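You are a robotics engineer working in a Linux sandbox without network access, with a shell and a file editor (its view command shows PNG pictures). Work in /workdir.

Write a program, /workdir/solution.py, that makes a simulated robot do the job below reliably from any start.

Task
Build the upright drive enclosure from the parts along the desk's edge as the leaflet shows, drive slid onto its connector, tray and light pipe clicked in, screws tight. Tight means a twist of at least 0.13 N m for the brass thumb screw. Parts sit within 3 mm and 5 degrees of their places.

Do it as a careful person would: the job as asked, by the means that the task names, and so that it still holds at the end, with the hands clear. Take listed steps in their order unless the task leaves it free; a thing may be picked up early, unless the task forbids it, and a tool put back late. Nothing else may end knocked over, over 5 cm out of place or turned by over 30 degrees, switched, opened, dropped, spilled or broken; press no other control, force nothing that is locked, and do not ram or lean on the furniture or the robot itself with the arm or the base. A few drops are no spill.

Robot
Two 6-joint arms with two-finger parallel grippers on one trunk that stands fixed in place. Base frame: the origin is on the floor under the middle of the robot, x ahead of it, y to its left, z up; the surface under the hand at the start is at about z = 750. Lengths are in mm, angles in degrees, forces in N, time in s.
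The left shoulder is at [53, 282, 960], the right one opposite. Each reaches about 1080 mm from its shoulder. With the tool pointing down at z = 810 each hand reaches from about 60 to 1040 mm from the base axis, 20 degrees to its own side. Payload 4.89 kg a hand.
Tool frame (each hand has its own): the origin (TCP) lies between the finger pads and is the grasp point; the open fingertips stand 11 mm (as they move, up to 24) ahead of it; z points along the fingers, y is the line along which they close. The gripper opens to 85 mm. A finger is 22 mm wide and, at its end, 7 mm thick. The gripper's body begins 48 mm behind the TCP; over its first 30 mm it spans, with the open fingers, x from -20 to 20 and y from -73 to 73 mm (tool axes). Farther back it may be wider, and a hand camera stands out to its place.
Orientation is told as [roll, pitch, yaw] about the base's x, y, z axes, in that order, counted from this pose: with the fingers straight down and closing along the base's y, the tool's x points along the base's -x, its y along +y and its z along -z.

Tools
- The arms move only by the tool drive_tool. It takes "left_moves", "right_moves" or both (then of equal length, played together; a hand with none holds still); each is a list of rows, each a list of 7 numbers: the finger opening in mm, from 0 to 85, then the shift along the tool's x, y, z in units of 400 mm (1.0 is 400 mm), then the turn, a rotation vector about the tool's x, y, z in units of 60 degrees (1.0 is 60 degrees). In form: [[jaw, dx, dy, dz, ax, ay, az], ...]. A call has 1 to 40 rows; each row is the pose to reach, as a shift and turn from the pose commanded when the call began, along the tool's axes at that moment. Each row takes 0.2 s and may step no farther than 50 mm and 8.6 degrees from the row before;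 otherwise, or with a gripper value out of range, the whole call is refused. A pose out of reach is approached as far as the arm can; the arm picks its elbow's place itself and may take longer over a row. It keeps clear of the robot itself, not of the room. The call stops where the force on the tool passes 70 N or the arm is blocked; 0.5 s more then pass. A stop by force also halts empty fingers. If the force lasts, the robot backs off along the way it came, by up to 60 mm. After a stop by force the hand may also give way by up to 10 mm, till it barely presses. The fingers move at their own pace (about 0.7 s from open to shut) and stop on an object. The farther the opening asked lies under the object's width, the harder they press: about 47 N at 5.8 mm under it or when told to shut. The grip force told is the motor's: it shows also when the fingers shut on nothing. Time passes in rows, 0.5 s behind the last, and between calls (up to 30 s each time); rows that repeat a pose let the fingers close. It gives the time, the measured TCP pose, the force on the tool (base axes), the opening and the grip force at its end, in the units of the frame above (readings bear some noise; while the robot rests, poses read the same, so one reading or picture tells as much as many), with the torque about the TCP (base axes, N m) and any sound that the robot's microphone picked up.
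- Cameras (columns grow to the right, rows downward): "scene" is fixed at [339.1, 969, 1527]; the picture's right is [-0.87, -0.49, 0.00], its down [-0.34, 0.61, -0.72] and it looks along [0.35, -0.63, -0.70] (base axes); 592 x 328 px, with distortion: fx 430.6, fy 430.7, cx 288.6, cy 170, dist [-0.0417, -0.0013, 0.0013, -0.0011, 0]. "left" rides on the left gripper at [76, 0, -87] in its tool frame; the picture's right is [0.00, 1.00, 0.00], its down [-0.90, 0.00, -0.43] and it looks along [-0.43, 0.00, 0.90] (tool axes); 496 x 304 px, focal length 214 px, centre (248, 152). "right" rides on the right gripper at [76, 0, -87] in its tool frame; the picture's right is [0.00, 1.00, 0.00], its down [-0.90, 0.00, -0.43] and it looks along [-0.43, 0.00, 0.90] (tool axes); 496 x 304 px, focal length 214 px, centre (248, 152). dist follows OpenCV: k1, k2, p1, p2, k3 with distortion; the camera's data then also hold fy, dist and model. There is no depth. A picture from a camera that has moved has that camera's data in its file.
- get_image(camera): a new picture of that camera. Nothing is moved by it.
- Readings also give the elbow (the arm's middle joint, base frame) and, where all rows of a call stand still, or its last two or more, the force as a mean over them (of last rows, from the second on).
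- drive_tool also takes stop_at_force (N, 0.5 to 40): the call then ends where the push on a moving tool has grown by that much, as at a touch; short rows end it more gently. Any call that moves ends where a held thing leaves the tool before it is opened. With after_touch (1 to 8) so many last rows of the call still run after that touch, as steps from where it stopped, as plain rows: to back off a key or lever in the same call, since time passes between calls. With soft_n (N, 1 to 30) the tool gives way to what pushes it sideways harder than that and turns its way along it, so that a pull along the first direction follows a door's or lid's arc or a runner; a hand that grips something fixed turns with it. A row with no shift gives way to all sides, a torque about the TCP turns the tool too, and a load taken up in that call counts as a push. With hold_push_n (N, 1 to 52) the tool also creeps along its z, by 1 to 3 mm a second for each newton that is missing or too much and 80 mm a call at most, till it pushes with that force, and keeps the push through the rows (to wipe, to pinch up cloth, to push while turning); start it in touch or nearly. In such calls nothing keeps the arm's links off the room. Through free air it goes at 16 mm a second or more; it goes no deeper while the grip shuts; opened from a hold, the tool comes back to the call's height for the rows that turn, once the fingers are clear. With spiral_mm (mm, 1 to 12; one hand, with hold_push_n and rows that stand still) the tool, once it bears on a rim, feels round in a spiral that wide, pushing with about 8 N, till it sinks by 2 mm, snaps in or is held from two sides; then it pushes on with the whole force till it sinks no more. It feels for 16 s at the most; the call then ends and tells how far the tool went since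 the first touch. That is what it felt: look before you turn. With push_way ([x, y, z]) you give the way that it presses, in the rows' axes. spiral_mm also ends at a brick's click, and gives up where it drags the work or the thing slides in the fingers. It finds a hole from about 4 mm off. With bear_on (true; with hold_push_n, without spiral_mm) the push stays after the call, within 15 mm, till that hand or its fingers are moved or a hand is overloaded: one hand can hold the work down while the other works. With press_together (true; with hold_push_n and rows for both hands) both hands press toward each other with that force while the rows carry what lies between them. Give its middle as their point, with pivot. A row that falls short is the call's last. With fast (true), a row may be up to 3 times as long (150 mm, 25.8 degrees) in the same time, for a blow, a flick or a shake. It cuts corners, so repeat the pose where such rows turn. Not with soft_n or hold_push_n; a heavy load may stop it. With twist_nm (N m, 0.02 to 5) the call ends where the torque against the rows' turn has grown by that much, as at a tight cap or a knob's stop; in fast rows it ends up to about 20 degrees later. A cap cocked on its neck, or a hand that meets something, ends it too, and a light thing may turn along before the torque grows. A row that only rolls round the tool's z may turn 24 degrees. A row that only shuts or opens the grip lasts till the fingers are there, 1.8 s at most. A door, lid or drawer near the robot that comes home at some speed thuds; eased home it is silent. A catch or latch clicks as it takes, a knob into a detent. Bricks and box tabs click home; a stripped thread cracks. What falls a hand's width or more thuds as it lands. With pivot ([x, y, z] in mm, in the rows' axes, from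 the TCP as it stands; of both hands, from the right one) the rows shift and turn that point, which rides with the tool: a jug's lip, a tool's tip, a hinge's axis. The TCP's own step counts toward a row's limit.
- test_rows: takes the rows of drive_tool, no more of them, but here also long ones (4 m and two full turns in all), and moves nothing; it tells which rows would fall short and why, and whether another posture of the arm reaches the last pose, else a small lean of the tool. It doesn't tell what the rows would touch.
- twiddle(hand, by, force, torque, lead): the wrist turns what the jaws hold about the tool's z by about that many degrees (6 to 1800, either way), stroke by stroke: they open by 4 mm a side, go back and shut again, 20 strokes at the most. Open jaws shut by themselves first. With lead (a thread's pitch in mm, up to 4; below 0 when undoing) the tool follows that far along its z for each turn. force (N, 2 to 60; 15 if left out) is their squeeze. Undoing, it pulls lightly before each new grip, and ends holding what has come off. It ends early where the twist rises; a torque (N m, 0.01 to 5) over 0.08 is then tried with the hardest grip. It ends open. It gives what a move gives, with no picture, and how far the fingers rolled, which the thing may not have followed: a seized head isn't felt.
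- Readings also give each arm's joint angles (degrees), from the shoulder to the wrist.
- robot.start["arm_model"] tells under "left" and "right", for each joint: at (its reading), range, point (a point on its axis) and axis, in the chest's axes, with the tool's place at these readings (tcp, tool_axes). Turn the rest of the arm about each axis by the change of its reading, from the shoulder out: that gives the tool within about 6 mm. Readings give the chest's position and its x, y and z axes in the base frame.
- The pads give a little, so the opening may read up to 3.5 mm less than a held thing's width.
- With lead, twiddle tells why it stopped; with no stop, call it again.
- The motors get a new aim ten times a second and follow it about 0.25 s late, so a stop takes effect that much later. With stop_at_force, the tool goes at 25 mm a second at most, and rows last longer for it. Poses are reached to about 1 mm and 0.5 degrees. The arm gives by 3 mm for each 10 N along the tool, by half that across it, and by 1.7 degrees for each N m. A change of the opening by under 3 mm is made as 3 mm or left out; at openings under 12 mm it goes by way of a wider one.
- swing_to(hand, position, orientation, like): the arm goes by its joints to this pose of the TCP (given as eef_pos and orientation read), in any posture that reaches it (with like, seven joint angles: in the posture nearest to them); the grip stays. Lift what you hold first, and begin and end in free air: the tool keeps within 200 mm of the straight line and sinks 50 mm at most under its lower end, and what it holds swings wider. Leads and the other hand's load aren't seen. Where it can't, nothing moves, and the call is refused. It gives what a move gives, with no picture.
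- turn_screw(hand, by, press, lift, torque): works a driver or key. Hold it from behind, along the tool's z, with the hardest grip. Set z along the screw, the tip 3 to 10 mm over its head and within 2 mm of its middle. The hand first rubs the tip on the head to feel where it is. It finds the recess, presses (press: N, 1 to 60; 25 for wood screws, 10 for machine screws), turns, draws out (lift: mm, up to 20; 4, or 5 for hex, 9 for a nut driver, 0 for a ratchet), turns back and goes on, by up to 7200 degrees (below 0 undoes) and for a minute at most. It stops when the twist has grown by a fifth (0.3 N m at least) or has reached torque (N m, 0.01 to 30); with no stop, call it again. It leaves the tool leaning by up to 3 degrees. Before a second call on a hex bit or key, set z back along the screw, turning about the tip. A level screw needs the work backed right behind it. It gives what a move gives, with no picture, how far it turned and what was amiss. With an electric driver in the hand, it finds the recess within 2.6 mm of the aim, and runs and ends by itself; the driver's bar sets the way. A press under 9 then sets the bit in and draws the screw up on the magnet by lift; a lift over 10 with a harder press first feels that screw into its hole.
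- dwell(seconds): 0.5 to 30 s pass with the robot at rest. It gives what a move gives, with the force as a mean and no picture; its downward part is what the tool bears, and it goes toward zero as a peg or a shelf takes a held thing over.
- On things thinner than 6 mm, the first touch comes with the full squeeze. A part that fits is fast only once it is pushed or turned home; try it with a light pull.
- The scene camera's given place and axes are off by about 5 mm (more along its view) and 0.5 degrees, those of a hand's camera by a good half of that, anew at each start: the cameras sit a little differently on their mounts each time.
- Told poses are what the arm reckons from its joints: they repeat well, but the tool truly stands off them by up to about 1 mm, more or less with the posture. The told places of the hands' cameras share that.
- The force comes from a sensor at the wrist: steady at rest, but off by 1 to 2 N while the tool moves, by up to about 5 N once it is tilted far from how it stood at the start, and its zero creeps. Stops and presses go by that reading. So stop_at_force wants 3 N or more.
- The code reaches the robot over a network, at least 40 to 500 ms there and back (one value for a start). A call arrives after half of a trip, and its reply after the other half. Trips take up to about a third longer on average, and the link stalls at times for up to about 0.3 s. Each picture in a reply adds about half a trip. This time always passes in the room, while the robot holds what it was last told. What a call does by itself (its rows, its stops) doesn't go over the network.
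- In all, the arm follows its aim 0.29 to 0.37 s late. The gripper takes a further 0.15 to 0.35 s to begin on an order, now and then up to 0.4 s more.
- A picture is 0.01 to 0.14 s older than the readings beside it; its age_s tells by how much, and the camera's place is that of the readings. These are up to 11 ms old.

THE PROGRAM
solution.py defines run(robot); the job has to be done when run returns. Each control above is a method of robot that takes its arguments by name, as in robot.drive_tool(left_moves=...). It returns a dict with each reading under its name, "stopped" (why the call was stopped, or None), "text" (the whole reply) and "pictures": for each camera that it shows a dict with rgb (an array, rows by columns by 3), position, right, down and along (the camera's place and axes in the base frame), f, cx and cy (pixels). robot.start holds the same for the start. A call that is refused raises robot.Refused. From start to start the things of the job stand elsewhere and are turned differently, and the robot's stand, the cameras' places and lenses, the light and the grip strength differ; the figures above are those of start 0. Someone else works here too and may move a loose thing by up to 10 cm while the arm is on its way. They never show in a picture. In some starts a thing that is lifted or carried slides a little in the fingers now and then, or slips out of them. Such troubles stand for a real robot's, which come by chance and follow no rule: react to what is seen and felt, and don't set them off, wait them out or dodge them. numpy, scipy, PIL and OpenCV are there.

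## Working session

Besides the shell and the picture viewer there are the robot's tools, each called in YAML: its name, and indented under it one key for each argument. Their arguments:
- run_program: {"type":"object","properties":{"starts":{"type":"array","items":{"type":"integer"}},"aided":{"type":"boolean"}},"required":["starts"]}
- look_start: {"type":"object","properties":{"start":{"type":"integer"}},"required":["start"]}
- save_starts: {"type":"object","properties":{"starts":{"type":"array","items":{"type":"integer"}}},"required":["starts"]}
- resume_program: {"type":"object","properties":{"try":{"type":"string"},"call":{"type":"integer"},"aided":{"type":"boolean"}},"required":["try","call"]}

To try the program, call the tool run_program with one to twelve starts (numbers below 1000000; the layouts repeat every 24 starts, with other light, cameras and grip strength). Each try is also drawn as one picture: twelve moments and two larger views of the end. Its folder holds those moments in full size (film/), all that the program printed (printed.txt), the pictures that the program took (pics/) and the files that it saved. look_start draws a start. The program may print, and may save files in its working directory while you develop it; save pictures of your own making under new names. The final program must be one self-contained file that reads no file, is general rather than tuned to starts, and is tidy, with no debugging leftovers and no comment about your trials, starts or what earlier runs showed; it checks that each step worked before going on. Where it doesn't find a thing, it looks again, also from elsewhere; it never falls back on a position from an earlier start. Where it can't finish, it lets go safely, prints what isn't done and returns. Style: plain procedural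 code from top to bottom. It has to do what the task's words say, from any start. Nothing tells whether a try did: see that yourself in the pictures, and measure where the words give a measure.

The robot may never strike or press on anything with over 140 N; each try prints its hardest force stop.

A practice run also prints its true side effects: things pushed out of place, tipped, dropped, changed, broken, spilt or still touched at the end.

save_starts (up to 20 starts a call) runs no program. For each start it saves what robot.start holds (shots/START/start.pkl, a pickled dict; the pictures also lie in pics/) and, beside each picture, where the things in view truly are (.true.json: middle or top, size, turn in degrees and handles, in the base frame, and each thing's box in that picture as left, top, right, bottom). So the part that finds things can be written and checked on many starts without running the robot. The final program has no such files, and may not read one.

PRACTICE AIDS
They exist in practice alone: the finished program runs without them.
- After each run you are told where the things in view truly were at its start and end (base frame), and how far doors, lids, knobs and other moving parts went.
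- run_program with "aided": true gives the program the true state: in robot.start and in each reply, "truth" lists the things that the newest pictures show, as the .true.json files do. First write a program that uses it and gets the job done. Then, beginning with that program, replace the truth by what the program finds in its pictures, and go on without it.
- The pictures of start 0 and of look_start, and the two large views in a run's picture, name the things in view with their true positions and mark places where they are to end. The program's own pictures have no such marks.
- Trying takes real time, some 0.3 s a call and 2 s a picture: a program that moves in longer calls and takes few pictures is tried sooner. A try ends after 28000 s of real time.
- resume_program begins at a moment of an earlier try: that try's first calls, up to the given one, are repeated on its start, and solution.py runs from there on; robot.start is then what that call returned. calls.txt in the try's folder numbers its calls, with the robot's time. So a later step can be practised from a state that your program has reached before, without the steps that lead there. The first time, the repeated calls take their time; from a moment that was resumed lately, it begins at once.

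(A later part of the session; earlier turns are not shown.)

```bash
cd /workdir; cat dev/src/50_*.py
```

```text
# ---------------------------------------------------------------- what is known, and moving the arms

class Setback(Exception):
    """A step did not go as planned."""


state = SimpleNamespace()
SHOULDER = np.array([60, 420, 960])
JOINT_RANGES = np.array([(-165, 165), (-90, 108), (10, 160), (-60, 268), (20, 160), (-171, 171)])


def tool(side):
    roll, pitch, yaw = state.reading[side + '_orientation']
    return shift(*state.reading[side + '_eef_pos']) @ turn(z=yaw) @ turn(y=pitch) @ turn(x=roll) @ DOWN


def opening(side):
    return state.reading[side + '_gripper_width']


def force(side):
    return np.array(state.reading[side + '_force'])


def gripping(side):
    return state.jaws[side] == 0 and opening(side) > 0.8


def other(side):
    return 'right' if side == 'left' else 'left'


def held(side):
    return next((thing for thing in state.things if thing.hand == side), None)


def body(thing):
    return SHAPES[thing.kind], thing.pose


def note(reading):
    """Takes in a reply of the robot; held things have moved with their hands."""
    state.reading = reading
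    state.clicked |= any(sound in reading['text'].partition('heard')[2] for sound in ('snap', 'click'))
    for thing in state.things:
        if thing.hand:
            thing.pose = tool(thing.hand) @ thing.in_hand
    return reading


def mirrored(side, pose):
    mirror = np.diag([1, SIDES[side], 1, 1])
    return mirror @ pose @ mirror


def links(side, angles):
    """Poses of the forearm, the two wrist housings and the tool."""
    forearm = shift(*SHOULDER) @ turn(z=-angles[0]) @ turn(y=angles[1]) @ shift(z=425) @ turn(y=angles[2])
    inner = forearm @ shift(y=-134, z=392) @ turn(y=-angles[3])
    outer = inner @ shift(100) @ turn(x=angles[4] - 90)
    hand = outer @ turn(z=angles[5]) @ DOWN @ shift(z=242)
    return [mirrored(side, pose) for pose in (forearm, inner @ turn(y=90), outer, hand)]


def leeway(angles):
    return np.minimum(angles - JOINT_RANGES[:, 0], JOINT_RANGES[:, 1] - angles)


def joints(side, pose, spare=0):
    """The joint angles that put the tool at the pose, or None where a joint has less than that to spare."""
    pose = mirrored(side, pose)
    x, y, z = pose[:3, 3] - 242 * pose[:3, 2] - SHOULDER
    out = np.sqrt(max(0, x * x + y * y - 134 ** 2))
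    pan = np.arctan2(-134, out) - np.arctan2(y, x)
    axes = turn(z=np.degrees(pan)) @ pose @ DOWN
    pitch, roll, spin = np.arctan2(axes[0, 2], axes[2, 2]), np.arccos(axes[1, 2].clip(-1, 1)), np.arctan2(*axes[1, :2])
    out, z = out - 100 * np.cos(pitch), z + 100 * np.sin(pitch)
    elbow = np.arccos(np.clip((out * out + z * z - 425 ** 2 - 392 ** 2) / (2 * 425 * 392), -1, 1))
    lift = np.arctan2(out, z) - np.arctan2(392 * np.sin(elbow), 425 + 392 * np.cos(elbow))
    angles = np.degrees([pan, lift, elbow, lift + elbow - pitch, roll, spin])
    return angles if leeway(angles).min() > spare else None


def arm_bodies(side, pose, width):
    return [*hand_bodies(pose, width), *zip((FOREARM, WRIST, WRIST), links(side, joints(side, pose, -np.inf)))]


def lowest(bodies):
    return min(carry(pose, shape.corners)[:, 2].min() for shape, pose in bodies)


def on_desk(*but):
    """The bodies of all things that no hand holds, but for the given ones."""
    return [body(thing) for thing in state.things if not thing.hand and not any(thing is each for each in but)]


def arm_gap(side, pose, width, obstacles):
    """The room that the arm has at the pose. All but the fingers stay above the height of desk clutter."""
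    jaws, *rest = arm_bodies(side, pose, width)
    room = min(lowest(rest) - DESK - 25, 12 * (lowest([jaws]) - DESK + 1.5))
    return room if room < 0 else min(room, gap([jaws], obstacles), gap(rest, obstacles, 15) - 3)


def drive(side, poses, **options):
    """Moves the tool through the poses. Gives the reason if it was stopped."""
    reason = None
    for first in range(0, len(poses), 40):
        origin = inv(tool(side))
        rows = [[float(state.jaws[side]), *(step_of(origin @ pose) / np.repeat((400, 60), 3)).tolist()]
                for pose in poses[first:first + 40]]
        if reason := note(state.robot.drive_tool(**{side + '_moves': rows}, **options))['stopped']:
            break
    if reason and 'left the tool' in reason:
        raise Setback(f'something has slipped from the {side} hand')
    return reason


def straight(start, goal, stride):
    step = step_of(inv(start) @ goal)
    count = int(max(norm(step[:3]) / stride, norm(step[3:]) / 7)) + 1
    return [start @ nudge(step * (row + 1) / count) for row in range(count)]


def in_strides(poses, stride):
    return [pose for start, goal in zip(poses, poses[1:]) for pose in straight(start, goal, stride)]


def move(side, goal, stride=10, **options):
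    if joints(side, goal) is None:
        raise Setback(f'the {side} arm is at the end of its reach')
    return drive(side, straight(tool(side), goal, stride), **options)


def feel(side, goal, stride=2.5):
    """Moves slowly toward the goal. Tells whether something was touched on the way."""
    return move(side, goal, stride, stop_at_force=6)


def press(side, push, way=(0, 0, -1), poses=None, **options):
    way = tool(side)[:3, :3].T @ way
    drive(side, poses or [tool(side)] * 8, hold_push_n=push, push_way=way.tolist(), **options)


def set_jaws(side, width):
    state.jaws[side] = width
    drive(side, [tool(side)] * 4)


def settle(side, goal, point, finest):
    """Brings a point that rides with the tool, told as it lies at the goal, as near to its place as the arm can."""
    free = force(side)
    for tolerance in finest + np.array([0, 0, 0, 0.05, 0.05, 0.1, 0.15, 0.25, 0.4]):
        if norm(force(side) - free) > 7:
            return
        error = point - carry(tool(side) @ inv(goal), point)
        if norm(turn_of(inv(tool(side)) @ goal)) > 1.5 * tolerance:
            move(side, goal, 5)
        elif norm(error * (1, 1, 0.4)) > tolerance:
            move(side, shift(*error) @ tool(side), 5)


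def toward_shoulder(side, point):
    return unit((SHOULDER * (1, SIDES[side], 1) - point) * (1, 1, 0))


def raised(side, pose, height):
    """Poses from this one up to the height, drawn toward the shoulder as far as the reach demands."""
    poses = [pose]
    for z in np.linspace(pose[2, 3], height, max(1, int(np.ceil((height - pose[2, 3]) / 25)) + 1))[1:]:
        pulled = (shift(*pull * toward_shoulder(side, pose[:3, 3])) @ shift(z=z - poses[-1][2, 3]) @ poses[-1]
                  for pull in range(0, 36, 5))
        poses += itertools.islice((pose for pose in pulled if joints(side, pose) is not None), 1)
        if poses[-1][2, 3] < z - 1:
            break
    return poses


def swing(side, start, goal):
    """Poses along which the joints turn evenly."""
    first, last = joints(side, start, -np.inf), joints(side, goal)
    count = int(norm((last - first) / (2, 2, 3.5, 5, 6, 6.5)) + 1)
    share = np.linspace(0, 1, count + 2)[1:-1]
    return in_strides([start, *(links(side, first + (last - first) * part)[-1] for part in share), goal], 40)


def rest_pose(side):
    return shift(450, 470 * SIDES[side], 1080) @ DOWN


def sagging(poses, clear):
    """The way, lowered along its course for as long as that leaves it clear with some height to spare."""
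    heights = []
    for pose in poses:
        drop = next(drop for drop in itertools.count(0, 15) if not clear(shift(z=-drop - 30) @ pose))
        heights.append(pose[2, 3] - drop)
    way = poses[:1]
    for index, pose in enumerate(poses[1:-1]):
        pose = shift(z=min(0, max(heights[index:index + 3]) - pose[2, 3])) @ pose
        if norm(step_of(inv(way[-1]) @ pose)) > 15:
            way.append(pose)
    return way + poses[-1:]


def route(side, goal, obstacles):
    """A way to the goal on which the arm and its load touch nothing, or None.

    An empty hand makes long ways high above the parts; a load is carried no higher than it has to be.
    """
    start, load = tool(side), held(side)

    def cargo(pose):
        return [(SHAPES[load.kind], pose @ load.in_hand)] if load else []

    def room(pose, width):
        return min(arm_gap(side, pose, width, obstacles), gap(cargo(pose), obstacles))

    def above(pose, level):
        return pose[2, 3] + DESK + level - lowest(cargo(pose) + hand_bodies(pose, 0))

    def clear(poses, width, needed):
        return all(room(pose, width) >= needed for pose in poses)

    before, after = opening(side), opening(side) if load else state.jaws[side]
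    leaving, arriving = min(8, room(start, before) - 1), min(8, room(goal, after) - 1)
    far = norm((goal - start)[:2, 3]) > 130
    levels = (170, 230, 290, 145, 100, 55) if far and not load else (55, 100, 145, 170, 230, 290)
    for needed, level in itertools.product((11, 5, min(2, leaving, arriving)), levels):
        up, down = raised(side, start, above(start, level)), raised(side, goal, above(goal, level))
        across = swing(side, up[-1], down[-1])
        if (all(above(pose, 42) < pose[2, 3] for pose in across) and clear(across, max(before, after), needed)
                and clear(up, before, min(needed, leaving)) and clear(down, after, min(needed, arriving))):
            if not load:
                return up, across + down[::-1]
            return [], sagging(up + across + down[::-1], lambda pose: (
                above(pose, 25) < pose[2, 3] and joints(side, pose) is not None and clear([pose], before, 11)))
    return None


def travel(side, goal, width=None):
    """Goes to the goal through free air and sets the jaws on the way. The other arm rests unless it holds something."""
    idle = other(side)
    if not gripping(idle) and not np.allclose(goal, rest_pose(side)):
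        rest(idle)
    before, after = state.jaws[side], state.jaws[side] if width is None else width
    state.jaws[side] = after
    obstacles = on_desk() + arm_bodies(idle, tool(idle), opening(idle))
    legs = joints(side, goal) is not None and route(side, goal, obstacles)
    state.jaws[side] = before
    if not legs:
        raise Setback(f'the {side} arm has no free way')
    for state.jaws[side], poses in zip((before, after), legs) if after > before else [(after, sum(legs, []))]:
        if drive(side, in_strides(poses, 16) if held(side) else poses):
            raise Setback(f'the {side} arm was stopped on its way')


def rest(side):
    if norm((tool(side) - rest_pose(side))[:3, 3]) > 10:
        travel(side, rest_pose(side), None if held(side) else 85)


def look(side):
    """Takes a picture with the hand's camera."""
    picture = state.robot.get_image(camera=side)['pictures'][side]
    hand = tool(side)
    axes = Rotation.from_matrix(np.array([picture[axis] for axis in ('right', 'down', 'along')]).T)
    hand[:3, :3] = axes.as_matrix() @ CAMERA[:3, :3].T
    state.lens = {'f': picture['f'], 'centre': np.array([picture['cx'], picture['cy']]) - 0.5}
    return make_view(np.asarray(picture['rgb'], np.uint8), hand, state.mounts[side], opening(side), **state.lens)
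```

```bash
cd /workdir; cat dev/src/60_*.py
```

```text
# ---------------------------------------------------------------- the steps, and the ways to grip

def make_step(kind, base, seat, entry, drop=0):
    """A part's seat on an earlier part, how far above it the part is lined up, and from how high it is let drop."""
    return SimpleNamespace(kind=kind, base=base, seat=seat, entry=entry, drop=drop)


STEPS = [make_step('stand', None, UPRIGHT, 20),
         make_step('tray', 'stand', shift(z=11), 14),
         *(make_step('pad', 'tray', shift(x, 0, 4), 28, 18) for x in (POCKETS[0] + 0.3, POCKETS[2] - 0.3, POCKETS[1])),
         make_step('board', 'tray', shift(71.7, 0, 8), 27),
         make_step('drive', 'tray', shift(-19, 0, 14), 118),
         make_step('wedge', 'tray', shift(-88.8, 0, 8), 123, 31),
         make_step('rail', 'drive', shift(-5.75, 6.6, 101.6), 10),
         make_step('sleeve', 'tray', shift(z=8), 124),
         *(make_step('screw', 'sleeve', shift(x, 0, 120), 17) for x in SCREW_HOLES),
         make_step('pipe', 'sleeve', shift(PIPE_HOLE, 0, 120), 20, 7.5)]
ORDER = [step.kind for step in STEPS]
DRIVE_TRAVEL = 9.5
SLACK, APPROACH, LIFT = 12, 45, 35


def pinches(points, width, depth, leans, faces=(UPRIGHT,), symmetry=360, fits=True):
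    """Grips of either hand round the points, the handiest first.

    The fingertips reach `depth` beyond the point. A face turns z toward the hand and y along the jaws, and the hand
    leans about y. The part looks the same after each turn by `symmetry`. `fits` marks grips that can seat it.
    """
    grips = []
    for (rank, point), face, lean, flip, side in itertools.product(enumerate(points), faces, leans, (0, 180), SIDES):
        sine, cosine = abs(np.sin(np.radians(lean))), np.cos(np.radians(lean))
        edge = min(11, depth / (2 * sine + 1e-9))
        offset = shift(np.sign(lean) * (edge - 11), 0, (depth - edge * sine) / cosine - fingertip(width))
        grips.append(SimpleNamespace(side=side, pose=shift(*point) @ face @ turn(y=-lean) @ DOWN @ offset @ turn(z=flip),
                                     width=width, play=2.5, symmetry=symmetry, fits=fits, spot=None,
                                     cost=abs(lean) / 12 + (rank + 1) // 2))
    return sorted(grips, key=cost_of)


def cost_of(choice):
    return choice.cost


def fan(most, stride):
    return range(-most, most + 1, stride)


CROSSED = [turn(x=way) @ turn(z=way) for way in (90, -90)]
LENGTHWISE = [turn(y=90) @ turn(z=90)]
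GRIPS = {
    'stand': pinches([(np.mean(PEGS), 0, 14)], np.ptp(PEGS) + 9, 3.5, fan(30, 10), [turn(z=90)]),
    'tray': pinches([(8, 0, 18), (-8, 0, 18), (-24, 0, 18)], 34.4, 7, fan(16, 8))
    + pinches([(96, 0, 108)], 34, 14, fan(45, 15), [turn(z=90)], fits=False)
    + pinches([(96, 0, 108)], 34, 14, (-20, -33), CROSSED, fits=False)
    + pinches([(10, 0, 13.3)], 26.7, 8, fan(30, 15), FLANKS, fits=False),
    'pad': pinches([(0, 0, 8)], 24, 2, fan(16, 8), symmetry=90)
    + pinches([(0, 0, 6)], 24, 4.5, fan(45, 15), symmetry=90, fits=False)
    + pinches([(5.5, 0, 6)], 24, 4.5, (-35, -55), symmetry=90, fits=False),
    'board': pinches([(-6, 0, 88)], 30, 8, fan(30, 10))
    + pinches([(0, 0, 84)], 30, 4.5, fan(45, 45), ENDS)
    + pinches([(0, 0, 84)], 13, 9, (0, -45), CROSSED, fits=False),
    'drive': pinches([(0, 0, 86), (-25, 0, 86), (25, 0, 86)], 26, 15, fan(30, 10)),
    'wedge': pinches([(0, 0, 98)], 24, 7, fan(45, 15), symmetry=180)
    + pinches([(0, 0, 94)], 24, 3.5, (0, 45), ENDS[:1], symmetry=180)
    + pinches([(0, 0, 94)], 10.9, 8, (0, -45), CROSSED[:1], symmetry=180, fits=False),
    'rail': pinches([(0, 0, 6.5), (30, 0, 6.5)], 12, 3.5, fan(45, 15), symmetry=180)
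    + pinches([(52, 0, 6.5), (0, 0, 11)], 12, 3.5, [0], symmetry=180, fits=False)
    + pinches([(30, 0, 5)], 10, 4, (0, -45), FLANKS, symmetry=180, fits=False)
    + pinches([(30, 0, 5)], 12, 3.5, (0, -45), [turn(x=180)], symmetry=180, fits=False),
    'sleeve': pinches([(0, 0, 110), (-40, 0, 110), (40, 0, 110)], 40.5, 12, fan(40, 10))
    + pinches([(-75, 0, 106), (75, 0, 106)], 40.5, 16, fan(40, 20), fits=False)
    + pinches([(111.7, 0, 119)], 2, 15.7, [-55], FLANKS, symmetry=180, fits=False),
    'screw': pinches([(0, 0, 7)], 19.3, 5, [0], symmetry=30)
    + pinches([(0, 0, 7)], 19.3, 7, (15, 30), symmetry=30, fits=False)
    + pinches([(0, 0, 7)], 19.3, 8, (0, 35, 55), ENDS[:1], symmetry=30, fits=False)
    + pinches([(0, 0, -5)], 19.3, 8.3, (-35, -55), ENDS[:1], symmetry=30, fits=False)
    + pinches([(0, 0, 0.5)], 23, 6, [0], LENGTHWISE, symmetry=30, fits=False),
    'pipe': pinches([(0, 0, 9.5)], 13, 5.3, (35, 45, 55), ENDS[:1], symmetry=30)
    + pinches([(0, 0, 5)], 13, 5.3, fan(25, 25), ENDS[:1], symmetry=30, fits=False)
    + pinches([(0, 0, -12)], 6, 5.2, (-35, -55), ENDS[:1], symmetry=30, fits=False)
    + pinches([(0, 0, -2)], 26, 4.5, [0], LENGTHWISE, symmetry=30, fits=False),
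    'rail holder': pinches([(0, 0, 6), (35, 0, 6), (66, 0, 6)], 24, 4, fan(30, 15), symmetry=180),
    'parts holder': pinches([(0, 0, 12), (30, 0, 12)], 50, 9, fan(30, 15), symmetry=180),
    'drive holder': pinches([(0, 0, 12), (30, 0, 12)], 60, 9, fan(30, 15), symmetry=180),
}
GRIPS = {kind: [grip for grip in grips if gap(hand_bodies(grip.pose, grip.width + SLACK), [(SHAPES[kind], UPRIGHT)]) > 0.9]
         for kind, grips in GRIPS.items()}
PUSH_GRIPS = pinches([(-48, 0, 84)], 26, 20, fan(10, 10))
POST_GRIPS = pinches([(100, 0, 118)], 33.5, 11, (0, -10, -20, -30, -45))
POKES = pinches([(0, 0, 0)], 0, 0, (0, 10, 20, 32, 45), symmetry=30)
NUDGES = pinches([(0, 0, 6)], 0, 6, fan(24, 8))


def part(kind):
    return next(thing for thing in state.things if thing.kind == kind)


def placed(step):
    return next((thing for thing in state.things if thing.step is step), None)


def joined(thing):
    """The things that move as one with this thing."""
    return [each for each in state.things if each is thing or (thing.step and each.step)]


def loose(*kinds):
    """The things of these kinds, or else all parts, that are not built in yet."""
    return [thing for thing in state.things if thing.kind in (kinds or ORDER) and not thing.step]


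def seat_of(step):
    """Where the step's part belongs in the base frame."""
    if not step.base:
        return state.site
    below = next(each for each in STEPS if each.kind == step.base)
    return (part(step.base).pose if placed(below) else seat_of(below)) @ step.seat


# ---------------------------------------------------------------- planning

CELL, CORNER, CELLS = 4, np.array([500, -700]), (125, 275)
FRINGE = make_shape(box((-300, 0), 2000, (-9, -5)), box((315, 600), 2000, (-9, -5)), box(1200, (-900, -680), (-9, -5)),
                    spacing=500)


def effort(grip, at, rise, obstacles):
    """How awkward it is for the hand to come to that pose and to rise from it; infinite where it cannot."""
    poses = at, at @ shift(z=-APPROACH), shift(z=rise) @ at
    strain, room = 0, np.inf
    for pose in poses[::-1]:
        angles = joints(grip.side, pose, state.spare) if pose[2, 2] < 0.1 else None
        if angles is None:
            return np.inf
        strain = max(strain, (25 / leeway(angles)).sum())
    for pose in poses:
        room = min(room, arm_gap(grip.side, pose, grip.width and grip.width + SLACK, obstacles))
        if room < 0.4:
            return np.inf
    return strain + 12 / (room + 1) + sum(6 * (norm(step_of(inv(at) @ failed)) < 7) for failed in state.shunned)


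def holds(grips, pose, obstacles, rise=LIFT):
    """Those of the grips that a hand can have on a part at the pose, each with the tool's pose there and its cost."""
    for grip in grips:
        ways = [pose @ turn(z=yaw) @ grip.pose for yaw in range(0, 360, grip.symmetry)]
        efforts = [effort(grip, at, rise, obstacles) for at in ways]
        if min(efforts) < np.inf:
            yield SimpleNamespace(**{**vars(grip), 'cost': grip.cost + min(efforts), 'at': ways[np.argmin(efforts)]})


def best(choices):
    return min(choices, key=cost_of, default=None)


def push_holds(drive_pose, tray_pose, obstacles):
    """Pairs of holds with which one hand pushes the drive while the other steadies the tray."""
    for pusher in holds(PUSH_GRIPS, drive_pose, obstacles, 0):
        arm = arm_bodies(pusher.side, shift(*DRIVE_TRAVEL * tray_pose[:3, 0]) @ pusher.at, 40)
        for helper in holds([grip for grip in POST_GRIPS if grip.side != pusher.side], tray_pose, obstacles + arm, 0):
            if arm_gap(helper.side, helper.at, 45, arm) > 11:
                yield SimpleNamespace(pusher=pusher, helper=helper, cost=pusher.cost + helper.cost)


def seat_holds(grips, step, obstacles):
    """Those of the grips with which the step can be done."""
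    pose, leaflet = shift(z=step.drop) @ seat_of(step), [body(part('leaflet'))]
    for hold in holds((grip for grip in grips if grip.fits), pose, obstacles, step.entry - step.drop + 8):
        if step.kind == 'drive' and not any(push_holds(pose, pose @ inv(step.seat), leaflet)):
            return
        if step.kind == 'screw' and gap([(PALM, hold.at @ turn(z=roll)) for roll in range(0, 360, 30)], leaflet) < 10:
            continue
        yield hold


def footprint(bodies, corner, cells):
    image = np.zeros(cells, np.uint8)
    for shape, pose in bodies:
        for solid in shape.solids:
            outline = ((carry(pose, solid)[:, :2] - corner)[:, ::-1] / CELL).round().astype(np.int32)
            cv2.fillConvexPoly(image, cv2.convexHull(outline), 1)
    return image


def clearances(bodies, others):
    """For each cell of the desk: how far the bodies, shifted there from the origin, stay from the others."""
    room = CELL * cv2.distanceTransform(1 - footprint(others, CORNER, CELLS), cv2.DIST_L2, 5).clip(0, 100)
    return cv2.erode(room, footprint(bodies, -35 * CELL, (71, 71)))


def cheapest_cells(costs, block):
    """The cost and place of the cheapest cell in each block of the desk that has one."""
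    for first in itertools.product(*(range(0, count, block) for count in CELLS)):
        patch = costs[first[0]:first[0] + block, first[1]:first[1] + block]
        if patch.min() < np.inf:
            yield patch.min(), *CORNER + CELL * np.add(first, np.unravel_index(patch.argmin(), patch.shape))


def distances_from(point):
    return norm(CORNER + CELL * np.indices(CELLS).transpose(1, 2, 0) - point[:2], axis=2)


def envelope(site):
    """The room that the finished enclosure takes up."""
    return [(SHAPES['stand'], site), (SHAPES['sleeve'], site @ shift(z=18))]


def free_spots(thing, obstacles):
    """Poses in which the thing can be put down for a while, the handiest first. Holders only shift a little."""
    shape, spots = SHAPES[thing.kind], []
    others, remoteness = [*obstacles, (FRINGE, shift(state.front))], distances_from((state.front + 80, 0)) / 100
    rests = [(turn(z=yaw) @ rest, odds) for rest, odds in rests_of(thing.kind)
             for yaw in range(0, GRIPS[thing.kind][0].symmetry if abs(rest[2, 2]) > 0.9 else 360, 30)]
    if 'holder' in thing.kind:
        rests = [(turn(*turn_of(thing.pose)), 1)]
        remoteness = np.where(distances_from(state.homes[thing.kind]) < 32, 0, np.inf)
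    for rest, odds in rests:
        pose = resting(thing.kind, rest)
        room, top = clearances([(shape, pose)], others), carry(pose, shape.corners)[:, 2].max() - DESK
        costs = np.where(room > 9, remoteness + (150 + 3 * top) / room.clip(1, 60 + top / 2) + 20 / odds - 10, np.inf)
        spots += [SimpleNamespace(cost=cost, pose=shift(x, y) @ pose) for cost, x, y in sorted(cheapest_cells(costs, 25))[:12]]
    return sorted(spots, key=cost_of)


def relay(thing, starts, ends, obstacles, reserved):
    """A hold that brings the thing to a spot from which it is nearer to being gripped in one of the `ends`."""
    obstacles = obstacles + envelope(state.site) * (thing.kind != 'stand')
    spots = [spot for spot in free_spots(thing, obstacles) if gap([(SHAPES[thing.kind], spot.pose)], reserved) > 10]
    for _ in range(3):
        useful, options = [], []
        for spot in spots:
            if len(options) < 8 and any(holds(ends, spot.pose, obstacles)):
                useful.append(spot.pose)
                if hold := best(holds(starts, spot.pose, obstacles)):
                    hold.spot = spot.pose
                    hold.cost += spot.cost + best(holds(ends, spot.pose, obstacles)).cost
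                    options.append(hold)
        if options:
            return best(options)
        ends = [grip for grip in GRIPS[thing.kind] if any(any(holds([grip], pose, obstacles)) for pose in useful)]
    return None


def crown(thing):
    """The spot on top of the thing's bulk, as a pose."""
    bulk = carry(thing.pose, SHAPES[thing.kind].solids[0])
    return shift(*bulk.mean(axis=0)[:2], bulk[:, 2].max())


def rough_grips(thing):
    """Pinches from all sides, for a thing that lies where no proper grip can be had. It may turn as the jaws shut."""
    grips = []
    for yaw in range(0, 180, 15):
        frame = inv(thing.pose) @ crown(thing) @ turn(z=yaw)
        xs, ys, zs = carry(inv(frame), SHAPES[thing.kind].points).T
        for x in np.array([0, -0.5, 0.5, -1, 1]) * max(7, np.ptp(xs) / 2 - 12):
            between = ys[abs(xs - x) < 16]
            if (width := np.ptp(between)) < 42:
                point = x, between.min() + width / 2, max(zs.min() / 2, -10)
                for grip in pinches([point], width, 3.5, fan(45, 15), fits=False):
                    grip.pose, grip.play, grip.cost = frame @ grip.pose, width, grip.cost + width / 3 + abs(x) ** 0.5
                    grips.append(grip)
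    return [grip for grip in grips if gap(hand_bodies(thing.pose @ grip.pose, grip.width + SLACK), [body(thing)]) > 0.9]


def plan(thing, step=None, reserved=(), extra=()):
    """The next move toward the step: a thing and a hold on it, which has a spot unless it seats the thing.

    Without a step, the thing is to leave the reserved room. Where neighbours are in the hand's way, the move takes
    one of them away instead. Extra grips may be offered for picking it up. Gives None where there is no such move.
    """
    grips, shape = GRIPS[thing.kind], SHAPES[thing.kind]
    places = [body(thing)] + ([(shape, seat_of(step))] if step else [])
    neighbours = sorted((each for each in loose(*GRIPS) if each is not thing), key=lambda each: gap(
        [body(each)], places, 150) - carry(each.pose, SHAPES[each.kind].middle)[2] + 25 * ('holder' in each.kind))
    for count in range(6):
        obstacles = on_desk(thing, *neighbours[:count])
        on_top = [body(each) for each in neighbours[count:] if 'holder' not in each.kind]
        uncovered = gap([(shape, shift(z=8) @ thing.pose)], on_top) > -1
        starts = list(holds([*grips, *extra], thing.pose, obstacles)) if uncovered else []
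        hold = step and best(seat_holds(starts, step, obstacles))
        if starts and not hold:
            ends = seat_holds(grips, step, obstacles) if step else (grip for grip in grips if grip.fits)
            hold = relay(thing, starts, list(ends), obstacles, reserved)
        if hold and not count:
            return thing, hold
        if hold and len(reserved) < 40:
            hands = [hand_bodies(at @ shift(z=-back), hold.width + SLACK)
                     for at in (hold.at, best(holds([hold], thing.pose, obstacles)).at) for back in (0, APPROACH)]
            return plan(neighbours[count - 1], None, sum(hands, [*reserved, (shape, hold.at @ inv(hold.pose))]))
    return None


def plan_sweep(thing):
    """The last resort for a thing that cannot be gripped: shut fingertips that push it to where there is more room."""
    obstacles, middle, options = on_desk(thing), crown(thing)[:2, 3], []
    outline = carry(thing.pose, SHAPES[thing.kind].points)[:, :2] - middle
    room = clearances(moved([body(thing)], shift(*-middle)), [*obstacles, (FRINGE, shift(state.front))])
    tightest = gap([body(thing)], obstacles, 2) - 2
    for heading, length in itertools.product(range(0, 360, 10), (35, 70, 105, 140)):
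        way, aside = turn(z=heading)[:2, :2].T
        path = straight(UPRIGHT, shift(*length * way), 10)
        spacious = room[tuple(((middle + length * way - CORNER) // CELL).astype(int).clip(0, np.subtract(CELLS, 1)))]
        if spacious > 10 and all(gap(moved([body(thing)], each), obstacles) > tightest for each in path):
            spacious += gap(moved([body(thing)], path[-1] @ shift(z=60)), obstacles, 130)
            rear = middle + way * ((outline[abs(outline @ aside) < 14] @ way).min() - 15)
            options.append(SimpleNamespace(path=path, rear=rear, cost=length / 20 - spacious))
    heights = np.arange(lowest([body(thing)]) + 3, crown(thing)[2, 3] - 2.5, 3)[:3]
    for height, option in itertools.product(heights, sorted(options, key=cost_of)[:40]):
        for hold in sorted(holds(POKES, shift(*option.rear, height), on_desk()), key=cost_of):
            if all(effort(hold, each @ hold.at, LIFT, obstacles) < np.inf for each in option.path):
                hold.pose, hold.symmetry = inv(crown(thing)) @ hold.at, 360
                hold.spot, hold.cost = option.path[-1] @ thing.pose, 400
                return thing, hold
    thing.doubted = True
    raise miss(thing, 'offers no hold')


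def any_plan(thing, step=None):
    proper = state.setbacks.count(state.finished) < 2 and plan(thing, step)
    return proper or plan(thing, step, extra=rough_grips(thing)) or plan_sweep(thing)


def in_the_way():
    """The loose parts that lie on the building site, or that the enclosure would put out of the hands' reach."""
    taken, fixed = envelope(state.site), on_desk(*loose())
    return [thing for thing in loose() if thing.kind != 'stand' and (
        gap([body(thing)], taken[:1 if thing.kind == 'tray' else 2]) < 5
        or thing.kind != 'tray' and gap([body(thing)], taken, 110) < 110
        and not any(holds(GRIPS[thing.kind], thing.pose, taken + fixed)) and any(holds(GRIPS[thing.kind], thing.pose, fixed)))]


def next_move(step):
    """Clears the site first; of like parts, it takes the one that is seated most easily."""
    def toil(thing):
        hold = best(seat_holds(holds(GRIPS[thing.kind], thing.pose, on_desk(thing)), step, on_desk(thing)))
        return hold.cost if hold else 100 + norm((thing.pose - seat_of(step))[:3, 3])

    if step.kind in ('stand', 'tray') and (things := in_the_way()):
        return any_plan(things[0])
    thing = min(loose(step.kind), key=toil)
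    return any_plan(thing, step)


def rehearse():
    """Plays the whole job through in thought. Gives how much work it is; infinite where it gets stuck."""
    real, total, steps = state.things, 0, list(STEPS)
    state.things = [SimpleNamespace(**vars(thing)) for thing in real]
    with contextlib.suppress(Setback):
        while steps and total < 500:
            thing, hold = next_move(steps[0])
            pose = seat_of(steps[0]) if hold.spot is None else hold.spot
            total += (hold.cost / 4 + 3 + SHAPES[thing.kind].radius / 25) * (pose is not thing.pose)
            thing.pose, thing.step = pose, steps.pop(0) if hold.spot is None else None
    state.things = real
    return np.inf if steps else total


def site_cost(starts):
    """Roughly how much work it is to build at the site; infinite where a step cannot be done there."""
    if (gap(envelope(state.site), on_desk(*loose())) < 4
            or not all(any(seat_holds(GRIPS[step.kind], step, [])) for step in reversed(STEPS))):
        return np.inf
    cleared = in_the_way()
    total = sum(3 + SHAPES[thing.kind].radius / 25 for thing in cleared) + max(0, state.front + 100 - state.site[0, 3]) / 12
    gone = []
    for step in STEPS:
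        thing = next(each for each in loose(step.kind) if not any(each is one for one in gone))
        gone.append(thing)
        obstacles = on_desk(*gone, *cleared) + [(SHAPES['tray'], seat_of(STEPS[1]))] * (len(gone) > 2)
        direct = best(itertools.islice(seat_holds(starts[id(thing)], step, obstacles), 3))
        hold = direct or best(itertools.islice(seat_holds(GRIPS[step.kind], step, obstacles), 3))
        if not hold:
            return np.inf
        total += hold.cost / 4 + (0 if direct else 4 + SHAPES[thing.kind].radius / 25)
    return total


def roomiest(x, y, yaw):
    """Of the sites right round this one, the one that keeps farthest from the holders and the leaflet."""
    sites = [shift(x + dx, y + dy, DESK) @ turn(z=yaw) for dx, dy in itertools.product((0, -2, 2), repeat=2)]
    return max(sites, key=lambda site: gap(envelope(site), on_desk(*loose()), 8))


def choose_site():
    """Picks the place for the stand at which both arms can do all steps with the least shifting of other parts."""
    stand, state.spare = part('stand'), 11
    fixed = [*on_desk(*loose()), (FRINGE, shift(state.front + 6))]
    stretch = sum((distances_from(SHOULDER * (1, sign, 1)) - 860).clip(0) / 12 for sign in SIDES.values())
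    sites = []
    for yaw in range(0, 180, 10):
        taken = envelope(turn(z=yaw))
        room = clearances(taken, fixed)
        costs = np.where((room > 3) & (stretch < 11), stretch + abs(yaw - 90) / 30 + 2 * (room < 7), np.inf)
        for thing in loose():
            if thing is not stand:
                costs += (3 + SHAPES[thing.kind].radius / 25) * (clearances(taken, [body(thing)]) < 9)
        sites += [(*cell, yaw + flip) for cell in cheapest_cells(costs, 8) for flip in (0, 180)]
    starts = {id(thing): sorted(holds(GRIPS[thing.kind], thing.pose, on_desk(thing, *loose(*ORDER[:ORDER.index(thing.kind) + 1]))),
                                key=cost_of) for thing in loose()}
    options = []
    for state.site in itertools.chain([stand.pose], (roomiest(x, y, yaw) for _, x, y, yaw in sorted(sites))):
        if (cost := site_cost(starts)) < np.inf:
            options.append(SimpleNamespace(site=state.site, cost=cost - 4 * (state.site is stand.pose)))
        if len(options) == 16:
            break
    if not options:
        raise Setback('there is no room to build')
    state.spare, rehearsed = 8, []
    for state.site in (option.site for option in sorted(options, key=cost_of) if len(rehearsed) < 3):
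        if (cost := rehearse()) < np.inf:
            rehearsed.append(SimpleNamespace(site=state.site, cost=cost))
    state.site = best(rehearsed or options).site
```

```bash
cd /workdir; cat dev/src/70_*.py
```

```text
# ---------------------------------------------------------------- looking

# Places from which the hands overlook the desk: x, y, yaw and lean.
STATIONS = {'left': [(680, 400, 0, 0), (700, 180, 0, 0), (820, 120, 0, 8), (860, 360, 0, 0), (860, 330, 150, 0),
                     (810, 110, 120, 0), (740, 60, 90, 0)],
            'right': [(700, -500, 0, 0), (700, -260, 0, 0), (700, -20, 0, 0), (820, -60, 0, 12), (860, -300, 0, 5),
                      (860, -540, 0, 5), (850, -400, -150, 0), (820, -150, -120, 0)]}
# Large and colourful things come first: what has been found is left out when looking for the rest.
INVENTORY = ['sleeve', 'leaflet', 'tray', 'board', 'rail', 'wedge', 'parts holder', 'stand', 'drive', 'drive holder',
             'rail holder', 'screw', 'screw', 'pad', 'pad', 'pad', 'pipe']
# Turns that leave a part's outline much the same, and the height of the point about which they go.
FLIPS = {'rail': (5, [*FLANKS, turn(x=180)]), 'board': (48, [turn(x=180), turn(y=180)]),
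         'wedge': (52, [turn(x=180)]), 'sleeve': (60, [turn(x=180)]), 'screw': (6, [turn(x=180)]),
         'pipe': (5.5, [turn(x=180)])}


def middle_of(thing):
    return carry(thing.pose, SHAPES[thing.kind].middle)


def top_of(thing):
    return np.r_[middle_of(thing)[:2], carry(thing.pose, SHAPES[thing.kind].corners)[:, 2].max()]


def relocate(thing, pose):
    motion = pose @ inv(thing.pose)
    for each in joined(thing):
        each.pose = motion @ each.pose


def shelves():
    """The heights at which a part that fell may have come to lie: on the desk, on low things, on the enclosure."""
    tops = [top_of(thing)[2] for thing in state.things if thing.step and thing.kind in ('drive', 'sleeve')]
    return [DESK, DESK + 10, DESK + 20, *sorted(tops)[-1:]]


def miss(thing, reason):
    """Notes that the thing is not where it seemed to be."""
    thing.missed = True
    state.mirages[thing.kind].append(middle_of(thing))
    return Setback(f'the {thing.kind} {reason}')


def overview(attempt):
    """Views of the whole desk, from other places at each attempt. The first ones also calibrate the cameras."""
    views = []
    for side, stations in STATIONS.items():
        seen = []
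        for x, y, yaw, lean in stations:
            station = shift(x - 15 * (attempt % 2), y + 25 * SIDES[side] * (attempt % 3), DESK + 310)
            travel(side, station @ turn(z=yaw) @ turn(y=-lean) @ DOWN, 85)
            seen.append(look(side))
        if state.mounts[side] is CAMERA:
            state.mounts[side] = calibrate(seen)
        views += [make_view(view.rgb, view.tool, state.mounts[side], 85, view.f, view.centre) for view in seen]
    return views


def take_stock(views):
    """Keeps the things that are still seen in their places, and searches the desk for all others."""
    state.front = state.front or desk_front(views)
    again = bool(state.things)
    if stand := placed(STEPS[0]):
        relocate(stand, follow(stand, views)[0])
    state.things = [thing for thing in state.things if thing.step
                    or thing.doubted and misses_at(thing.kind, thing.pose, state.mirages[thing.kind]) < 2
                    or not thing.missed and refined(thing.kind, thing.pose, views, on_desk(thing))[1] > 0.35]
    for index, kind in enumerate(INVENTORY):
        if sum(thing.kind == kind for thing in state.things) > INVENTORY[:index].count(kind):
            continue
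        area = (state.front, -680), (1030, 900) if kind == 'leaflet' else (1010, 480)
        doubted = again and kind in ORDER
        if kind == 'drive holder' and state.things[-1].kind == 'drive':
            pose = state.things[-1].pose
        else:
            pose, _ = find(kind, views, area, on_desk(), shelves() if doubted else [DESK], state.mirages[kind])
        if pose is None:
            raise Setback(f'the {kind} is not to be seen')
        if kind == 'leaflet':
            pose = hunt([(SHAPES[kind], pose)], views, pose, (20, 3, 0.5, 0.1, 0.1, 1), on_desk())[0] @ pose
            pose, _ = refined(kind, pose, views, on_desk())
        if kind not in ORDER:
            pose = shift(*pose[:2, 3], DESK) @ turn(z=np.degrees(np.arctan2(pose[1, 0], pose[0, 0])))
        state.homes.setdefault(kind, pose[:2, 3])
        state.things.append(SimpleNamespace(kind=kind, pose=pose, hand=None, step=None, missed=False, doubted=doubted,
                                            side='left' if pose[1, 3] > 0 else 'right'))


def viewpoints(side, thing, point):
    """Two tool poses from which the camera sees the thing well round the point, from different sides."""
    shape, pose = body(thing)
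    spots = carry(pose, shape.points[::len(shape.points) // 40 + 1])
    axis, screens, options = np.cross((0, 0, 1), toward_shoulder(side, point)), on_desk(thing), []
    for height, lean, yaw in itertools.product((60, 100, 150, 210), (0, 15, 30), range(0, 360, 30)):
        at = shift(*point) @ turn(*lean * axis) @ turn(z=yaw) @ DOWN @ shift(z=-height)
        if joints(side, at, 6) is not None:
            view = SimpleNamespace(pose=at @ CAMERA, hand=hand_bodies(at, 85)[:1], **state.lens)
            ray = point - view.pose[:3, 3]
            options.append(SimpleNamespace(at=at, way=unit(ray), worth=in_sight(view, spots, screens).mean() ** 2 / norm(ray)))
    for _ in range(2):
        options.sort(key=lambda option: -option.worth)
        chosen = next((option for option in options if arm_gap(side, option.at, 85, on_desk()) > 11), None)
        if not chosen:
            raise Setback(f'there is no room to look at the {thing.kind}')
        yield chosen.at
        for option in options:
            option.worth *= min(0.7, norm(np.cross(option.way, chosen.way)))


def displacement(bodies, views, frame, spread, screens):
    """Like `fit`, but a large motion is believed only if it fits clearly better than a small one."""
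    near, far = (fit(bodies, views, frame, limit, screens) for limit in (np.minimum(spread, 0.4), spread))
    return far if far[1] > near[1] + 0.08 else near


def refit(thing, guess, views):
    """The thing's pose near the guess, fitted together with all that is joined to it, and how well it fits."""
    shape, group = SHAPES[thing.kind], joined(thing)
    tilt = 0.1 + (thing.kind in TILTING and not thing.step)
    motion, match = displacement([(SHAPES[each.kind], guess @ inv(thing.pose) @ each.pose) for each in group], views,
                                 shift(*carry(guess, shape.middle)), (3, 3, 1, tilt, tilt, 1 + 100 / shape.radius),
                                 on_desk(*group))
    return motion @ guess, match


def lookalikes(kind, pose, views):
    """Poses that are easily taken for this one: turned over, turned round, or shifted along a line of sight."""
    shape, (level, flips) = SHAPES[kind], FLIPS.get(kind, (0, []))
    core, sunk = shape.solids[0].mean(axis=0), DESK - lowest([(shape, pose)])
    hub = carry(pose, core)
    poses = [pose @ shift(z=level) @ flip @ shift(z=-level) for flip in flips]
    small = kind not in TELLTALES and norm(np.ptp(carry(pose, shape.corners), axis=0)[:2]) < 55
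    rests = [resting(kind, rest, floor=DESK - sunk * (abs(sunk) > 8)) for rest, _ in RESTS[kind]] if kind == 'screw' else []
    for start, yaw in itertools.product([pose, *rests], range(0, 360, 30 if small else 180)):
        poses.append(shift(*hub[:2]) @ turn(z=yaw) @ shift(*-carry(start, core)[:2]) @ start)
    if 1.5 < abs(sunk) < 10:
        poses += [shift(*ray * sunk / ray[2]) @ pose for ray in (hub - view.pose[:3, 3] for view in views)]
    return poses


def shank_shows(pose, views):
    """How clearly a screw's steel shank is seen where the pose puts it, from 0 to 1; in between where it is hidden."""
    spots, contrasts = carry(pose, np.array([(0, 0, -6), (0, 0, -8), (0, 0, -10)])), []
    for view in views:
        aside = 6 * unit(np.cross(pose[:3, 2], view.pose[:3, 3] - spots[0]))
        blues = np.log(colours_at(view.rgb, project(view, spots + np.array([[-aside], [0 * aside], [aside]]))[0])[..., 2] + 15.0)
        contrasts += list(((-1, 2, -1) @ blues)[in_sight(view, spots, [(SCREW_HEAD, pose)])])
    return np.clip(max(contrasts, default=0.5), 0, 1)


def likeliest(thing, fits, views):
    """The fit with most to speak for it: edges that are borne out, a usual way to lie, and being near the last pose."""
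    def evidence(result):
        pose, match = result
        bodies = [(SHAPES[thing.kind], pose)]
        edges = sum(len(visible_edges(bodies, view)[0]) for view in views) / len(SHAPES[thing.kind].points)
        usual = max((odds for rest, odds in rests_of(thing.kind) if abs(rest[2, 2] - pose[2, 2]) < 0.4), default=0)
        sunk = max(0, DESK - 1.5 - lowest(bodies))
        shank = thing.kind == 'screw' and shank_shows(pose, views)
        return (match - chance) * edges + 0.12 * (usual + shank) - 0.05 * sunk - norm((pose - thing.pose)[:3, 3]) / 4000

    chance = min(0.38, 0.7 * max(map(score_of, fits)))
    return max(fits, key=evidence)


def search(thing, views):
    """The pose of a loose thing, and how well it fits. It may have been moved, turned, tipped over or propped up."""
    kind, shape, middle, screens = thing.kind, SHAPES[thing.kind], middle_of(thing)[:2], on_desk(thing)
    fits = [refit(thing, thing.pose, views)]
    found, _ = find(kind, views, (middle - 120, middle + 120), screens, [DESK] if fits[0][1] > 0.5 else shelves())
    if found is not None and (rival := refit(thing, found, views))[1] > fits[0][1] + (0.06 if fits[0][1] > 0.33 else -0.1):
        fits = [rival]
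    if fits[0][1] < 0.5:
        for guess in [thing.pose] + [found] * (found is not None):
            motion, match = hunt([(shape, guess)], views, shift(*carry(guess, shape.middle)), (4, 4, 4, 7, 7, 5), screens)
            fits += [(motion @ guess, match)] * int(match > max(0.4, fits[0][1] + 0.12))
    pose, match = likeliest(thing, fits, views)
    rivals = [refit(thing, guess, views) for guess in lookalikes(kind, pose, views)]
    pose, match = likeliest(thing, [(pose, match), *rivals], views)
    if kind in TELLTALES and norm(turn_of(inv(thing.pose) @ pose @ turn(z=180))) < 20:
        pose = pose @ turn(z=180)
    return right_way_round(kind, pose, views), match


def follow(thing, views):
    """The pose of a part that is built in, and how well it fits. The whole enclosure may have been dragged or moved."""
    leader, middle, group = refit(thing, thing.pose, views), middle_of(thing), joined(thing)
    if leader[1] > 0.45:
        return leader
    drag, _ = hunt([body(each) for each in group], views, shift(*middle), (12, 12, 0.3, 0.1, 0.1, 6), on_desk(*group))
    marker = min(group, key=lambda each: INVENTORY.index(each.kind))
    found, _ = find(marker.kind, views, (middle[:2] - 120, middle[:2] + 120), on_desk(*group), [marker.pose[2, 3]])
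    motions = [drag] if found is None else [drag, found @ inv(marker.pose)]
    rival = max((refit(thing, motion @ thing.pose, views) for motion in motions), key=score_of)
    return rival if rival[1] > leader[1] + 0.06 else leader


def track(thing, views):
    """Finds the thing again in close views."""
    pose, match = follow(thing, views) if thing.step else search(thing, views)
    thing.doubted = thing.missed = False
    faint = is_dark(thing.kind, pose) or thing.kind == 'screw' and shank_shows(pose, views) == 1
    if match < (0.24 if faint else 0.33) or lowest([(SHAPES[thing.kind], pose)]) < DESK - 4:
        raise miss(thing, 'is not where it was')
    relocate(thing, pose)
    polish(thing, views)


def polish(thing, views):
    tilt = 0.1 + (thing.kind == 'board' and not thing.step)
    relocate(thing, refined(thing.kind, thing.pose, views, on_desk(thing), 0.5, 0.5, tilt)[0])


def inspect(side, thing, point=None, subject=None):
    """Looks closely at the thing, at a point in its frame or at a subject on it, and corrects its pose."""
    subject = subject or thing
    for _ in range(3):
        before, views = middle_of(thing), []
        for at in viewpoints(side, subject, top_of(subject) if point is None else carry(thing.pose, point)):
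            travel(side, at, 85)
            views.append(look(side))
        track(thing, views)
        if norm(middle_of(thing) - before) < 10:
            return views
    raise Setback(f'the {thing.kind} does not keep still')


def confirm(thing, views, latest):
    """Checks in the latest view that the thing has stayed in its place, and corrects its pose from all views."""
    if len(visible_edges([body(thing)], latest, on_desk(thing))[0]) > 20:
        pose, match = refit(thing, thing.pose, [latest])
        if match < 0.25 or norm((pose - thing.pose)[:3, 3]) > 3.5:
            return False
    polish(thing, [*views, latest])
    return True
```

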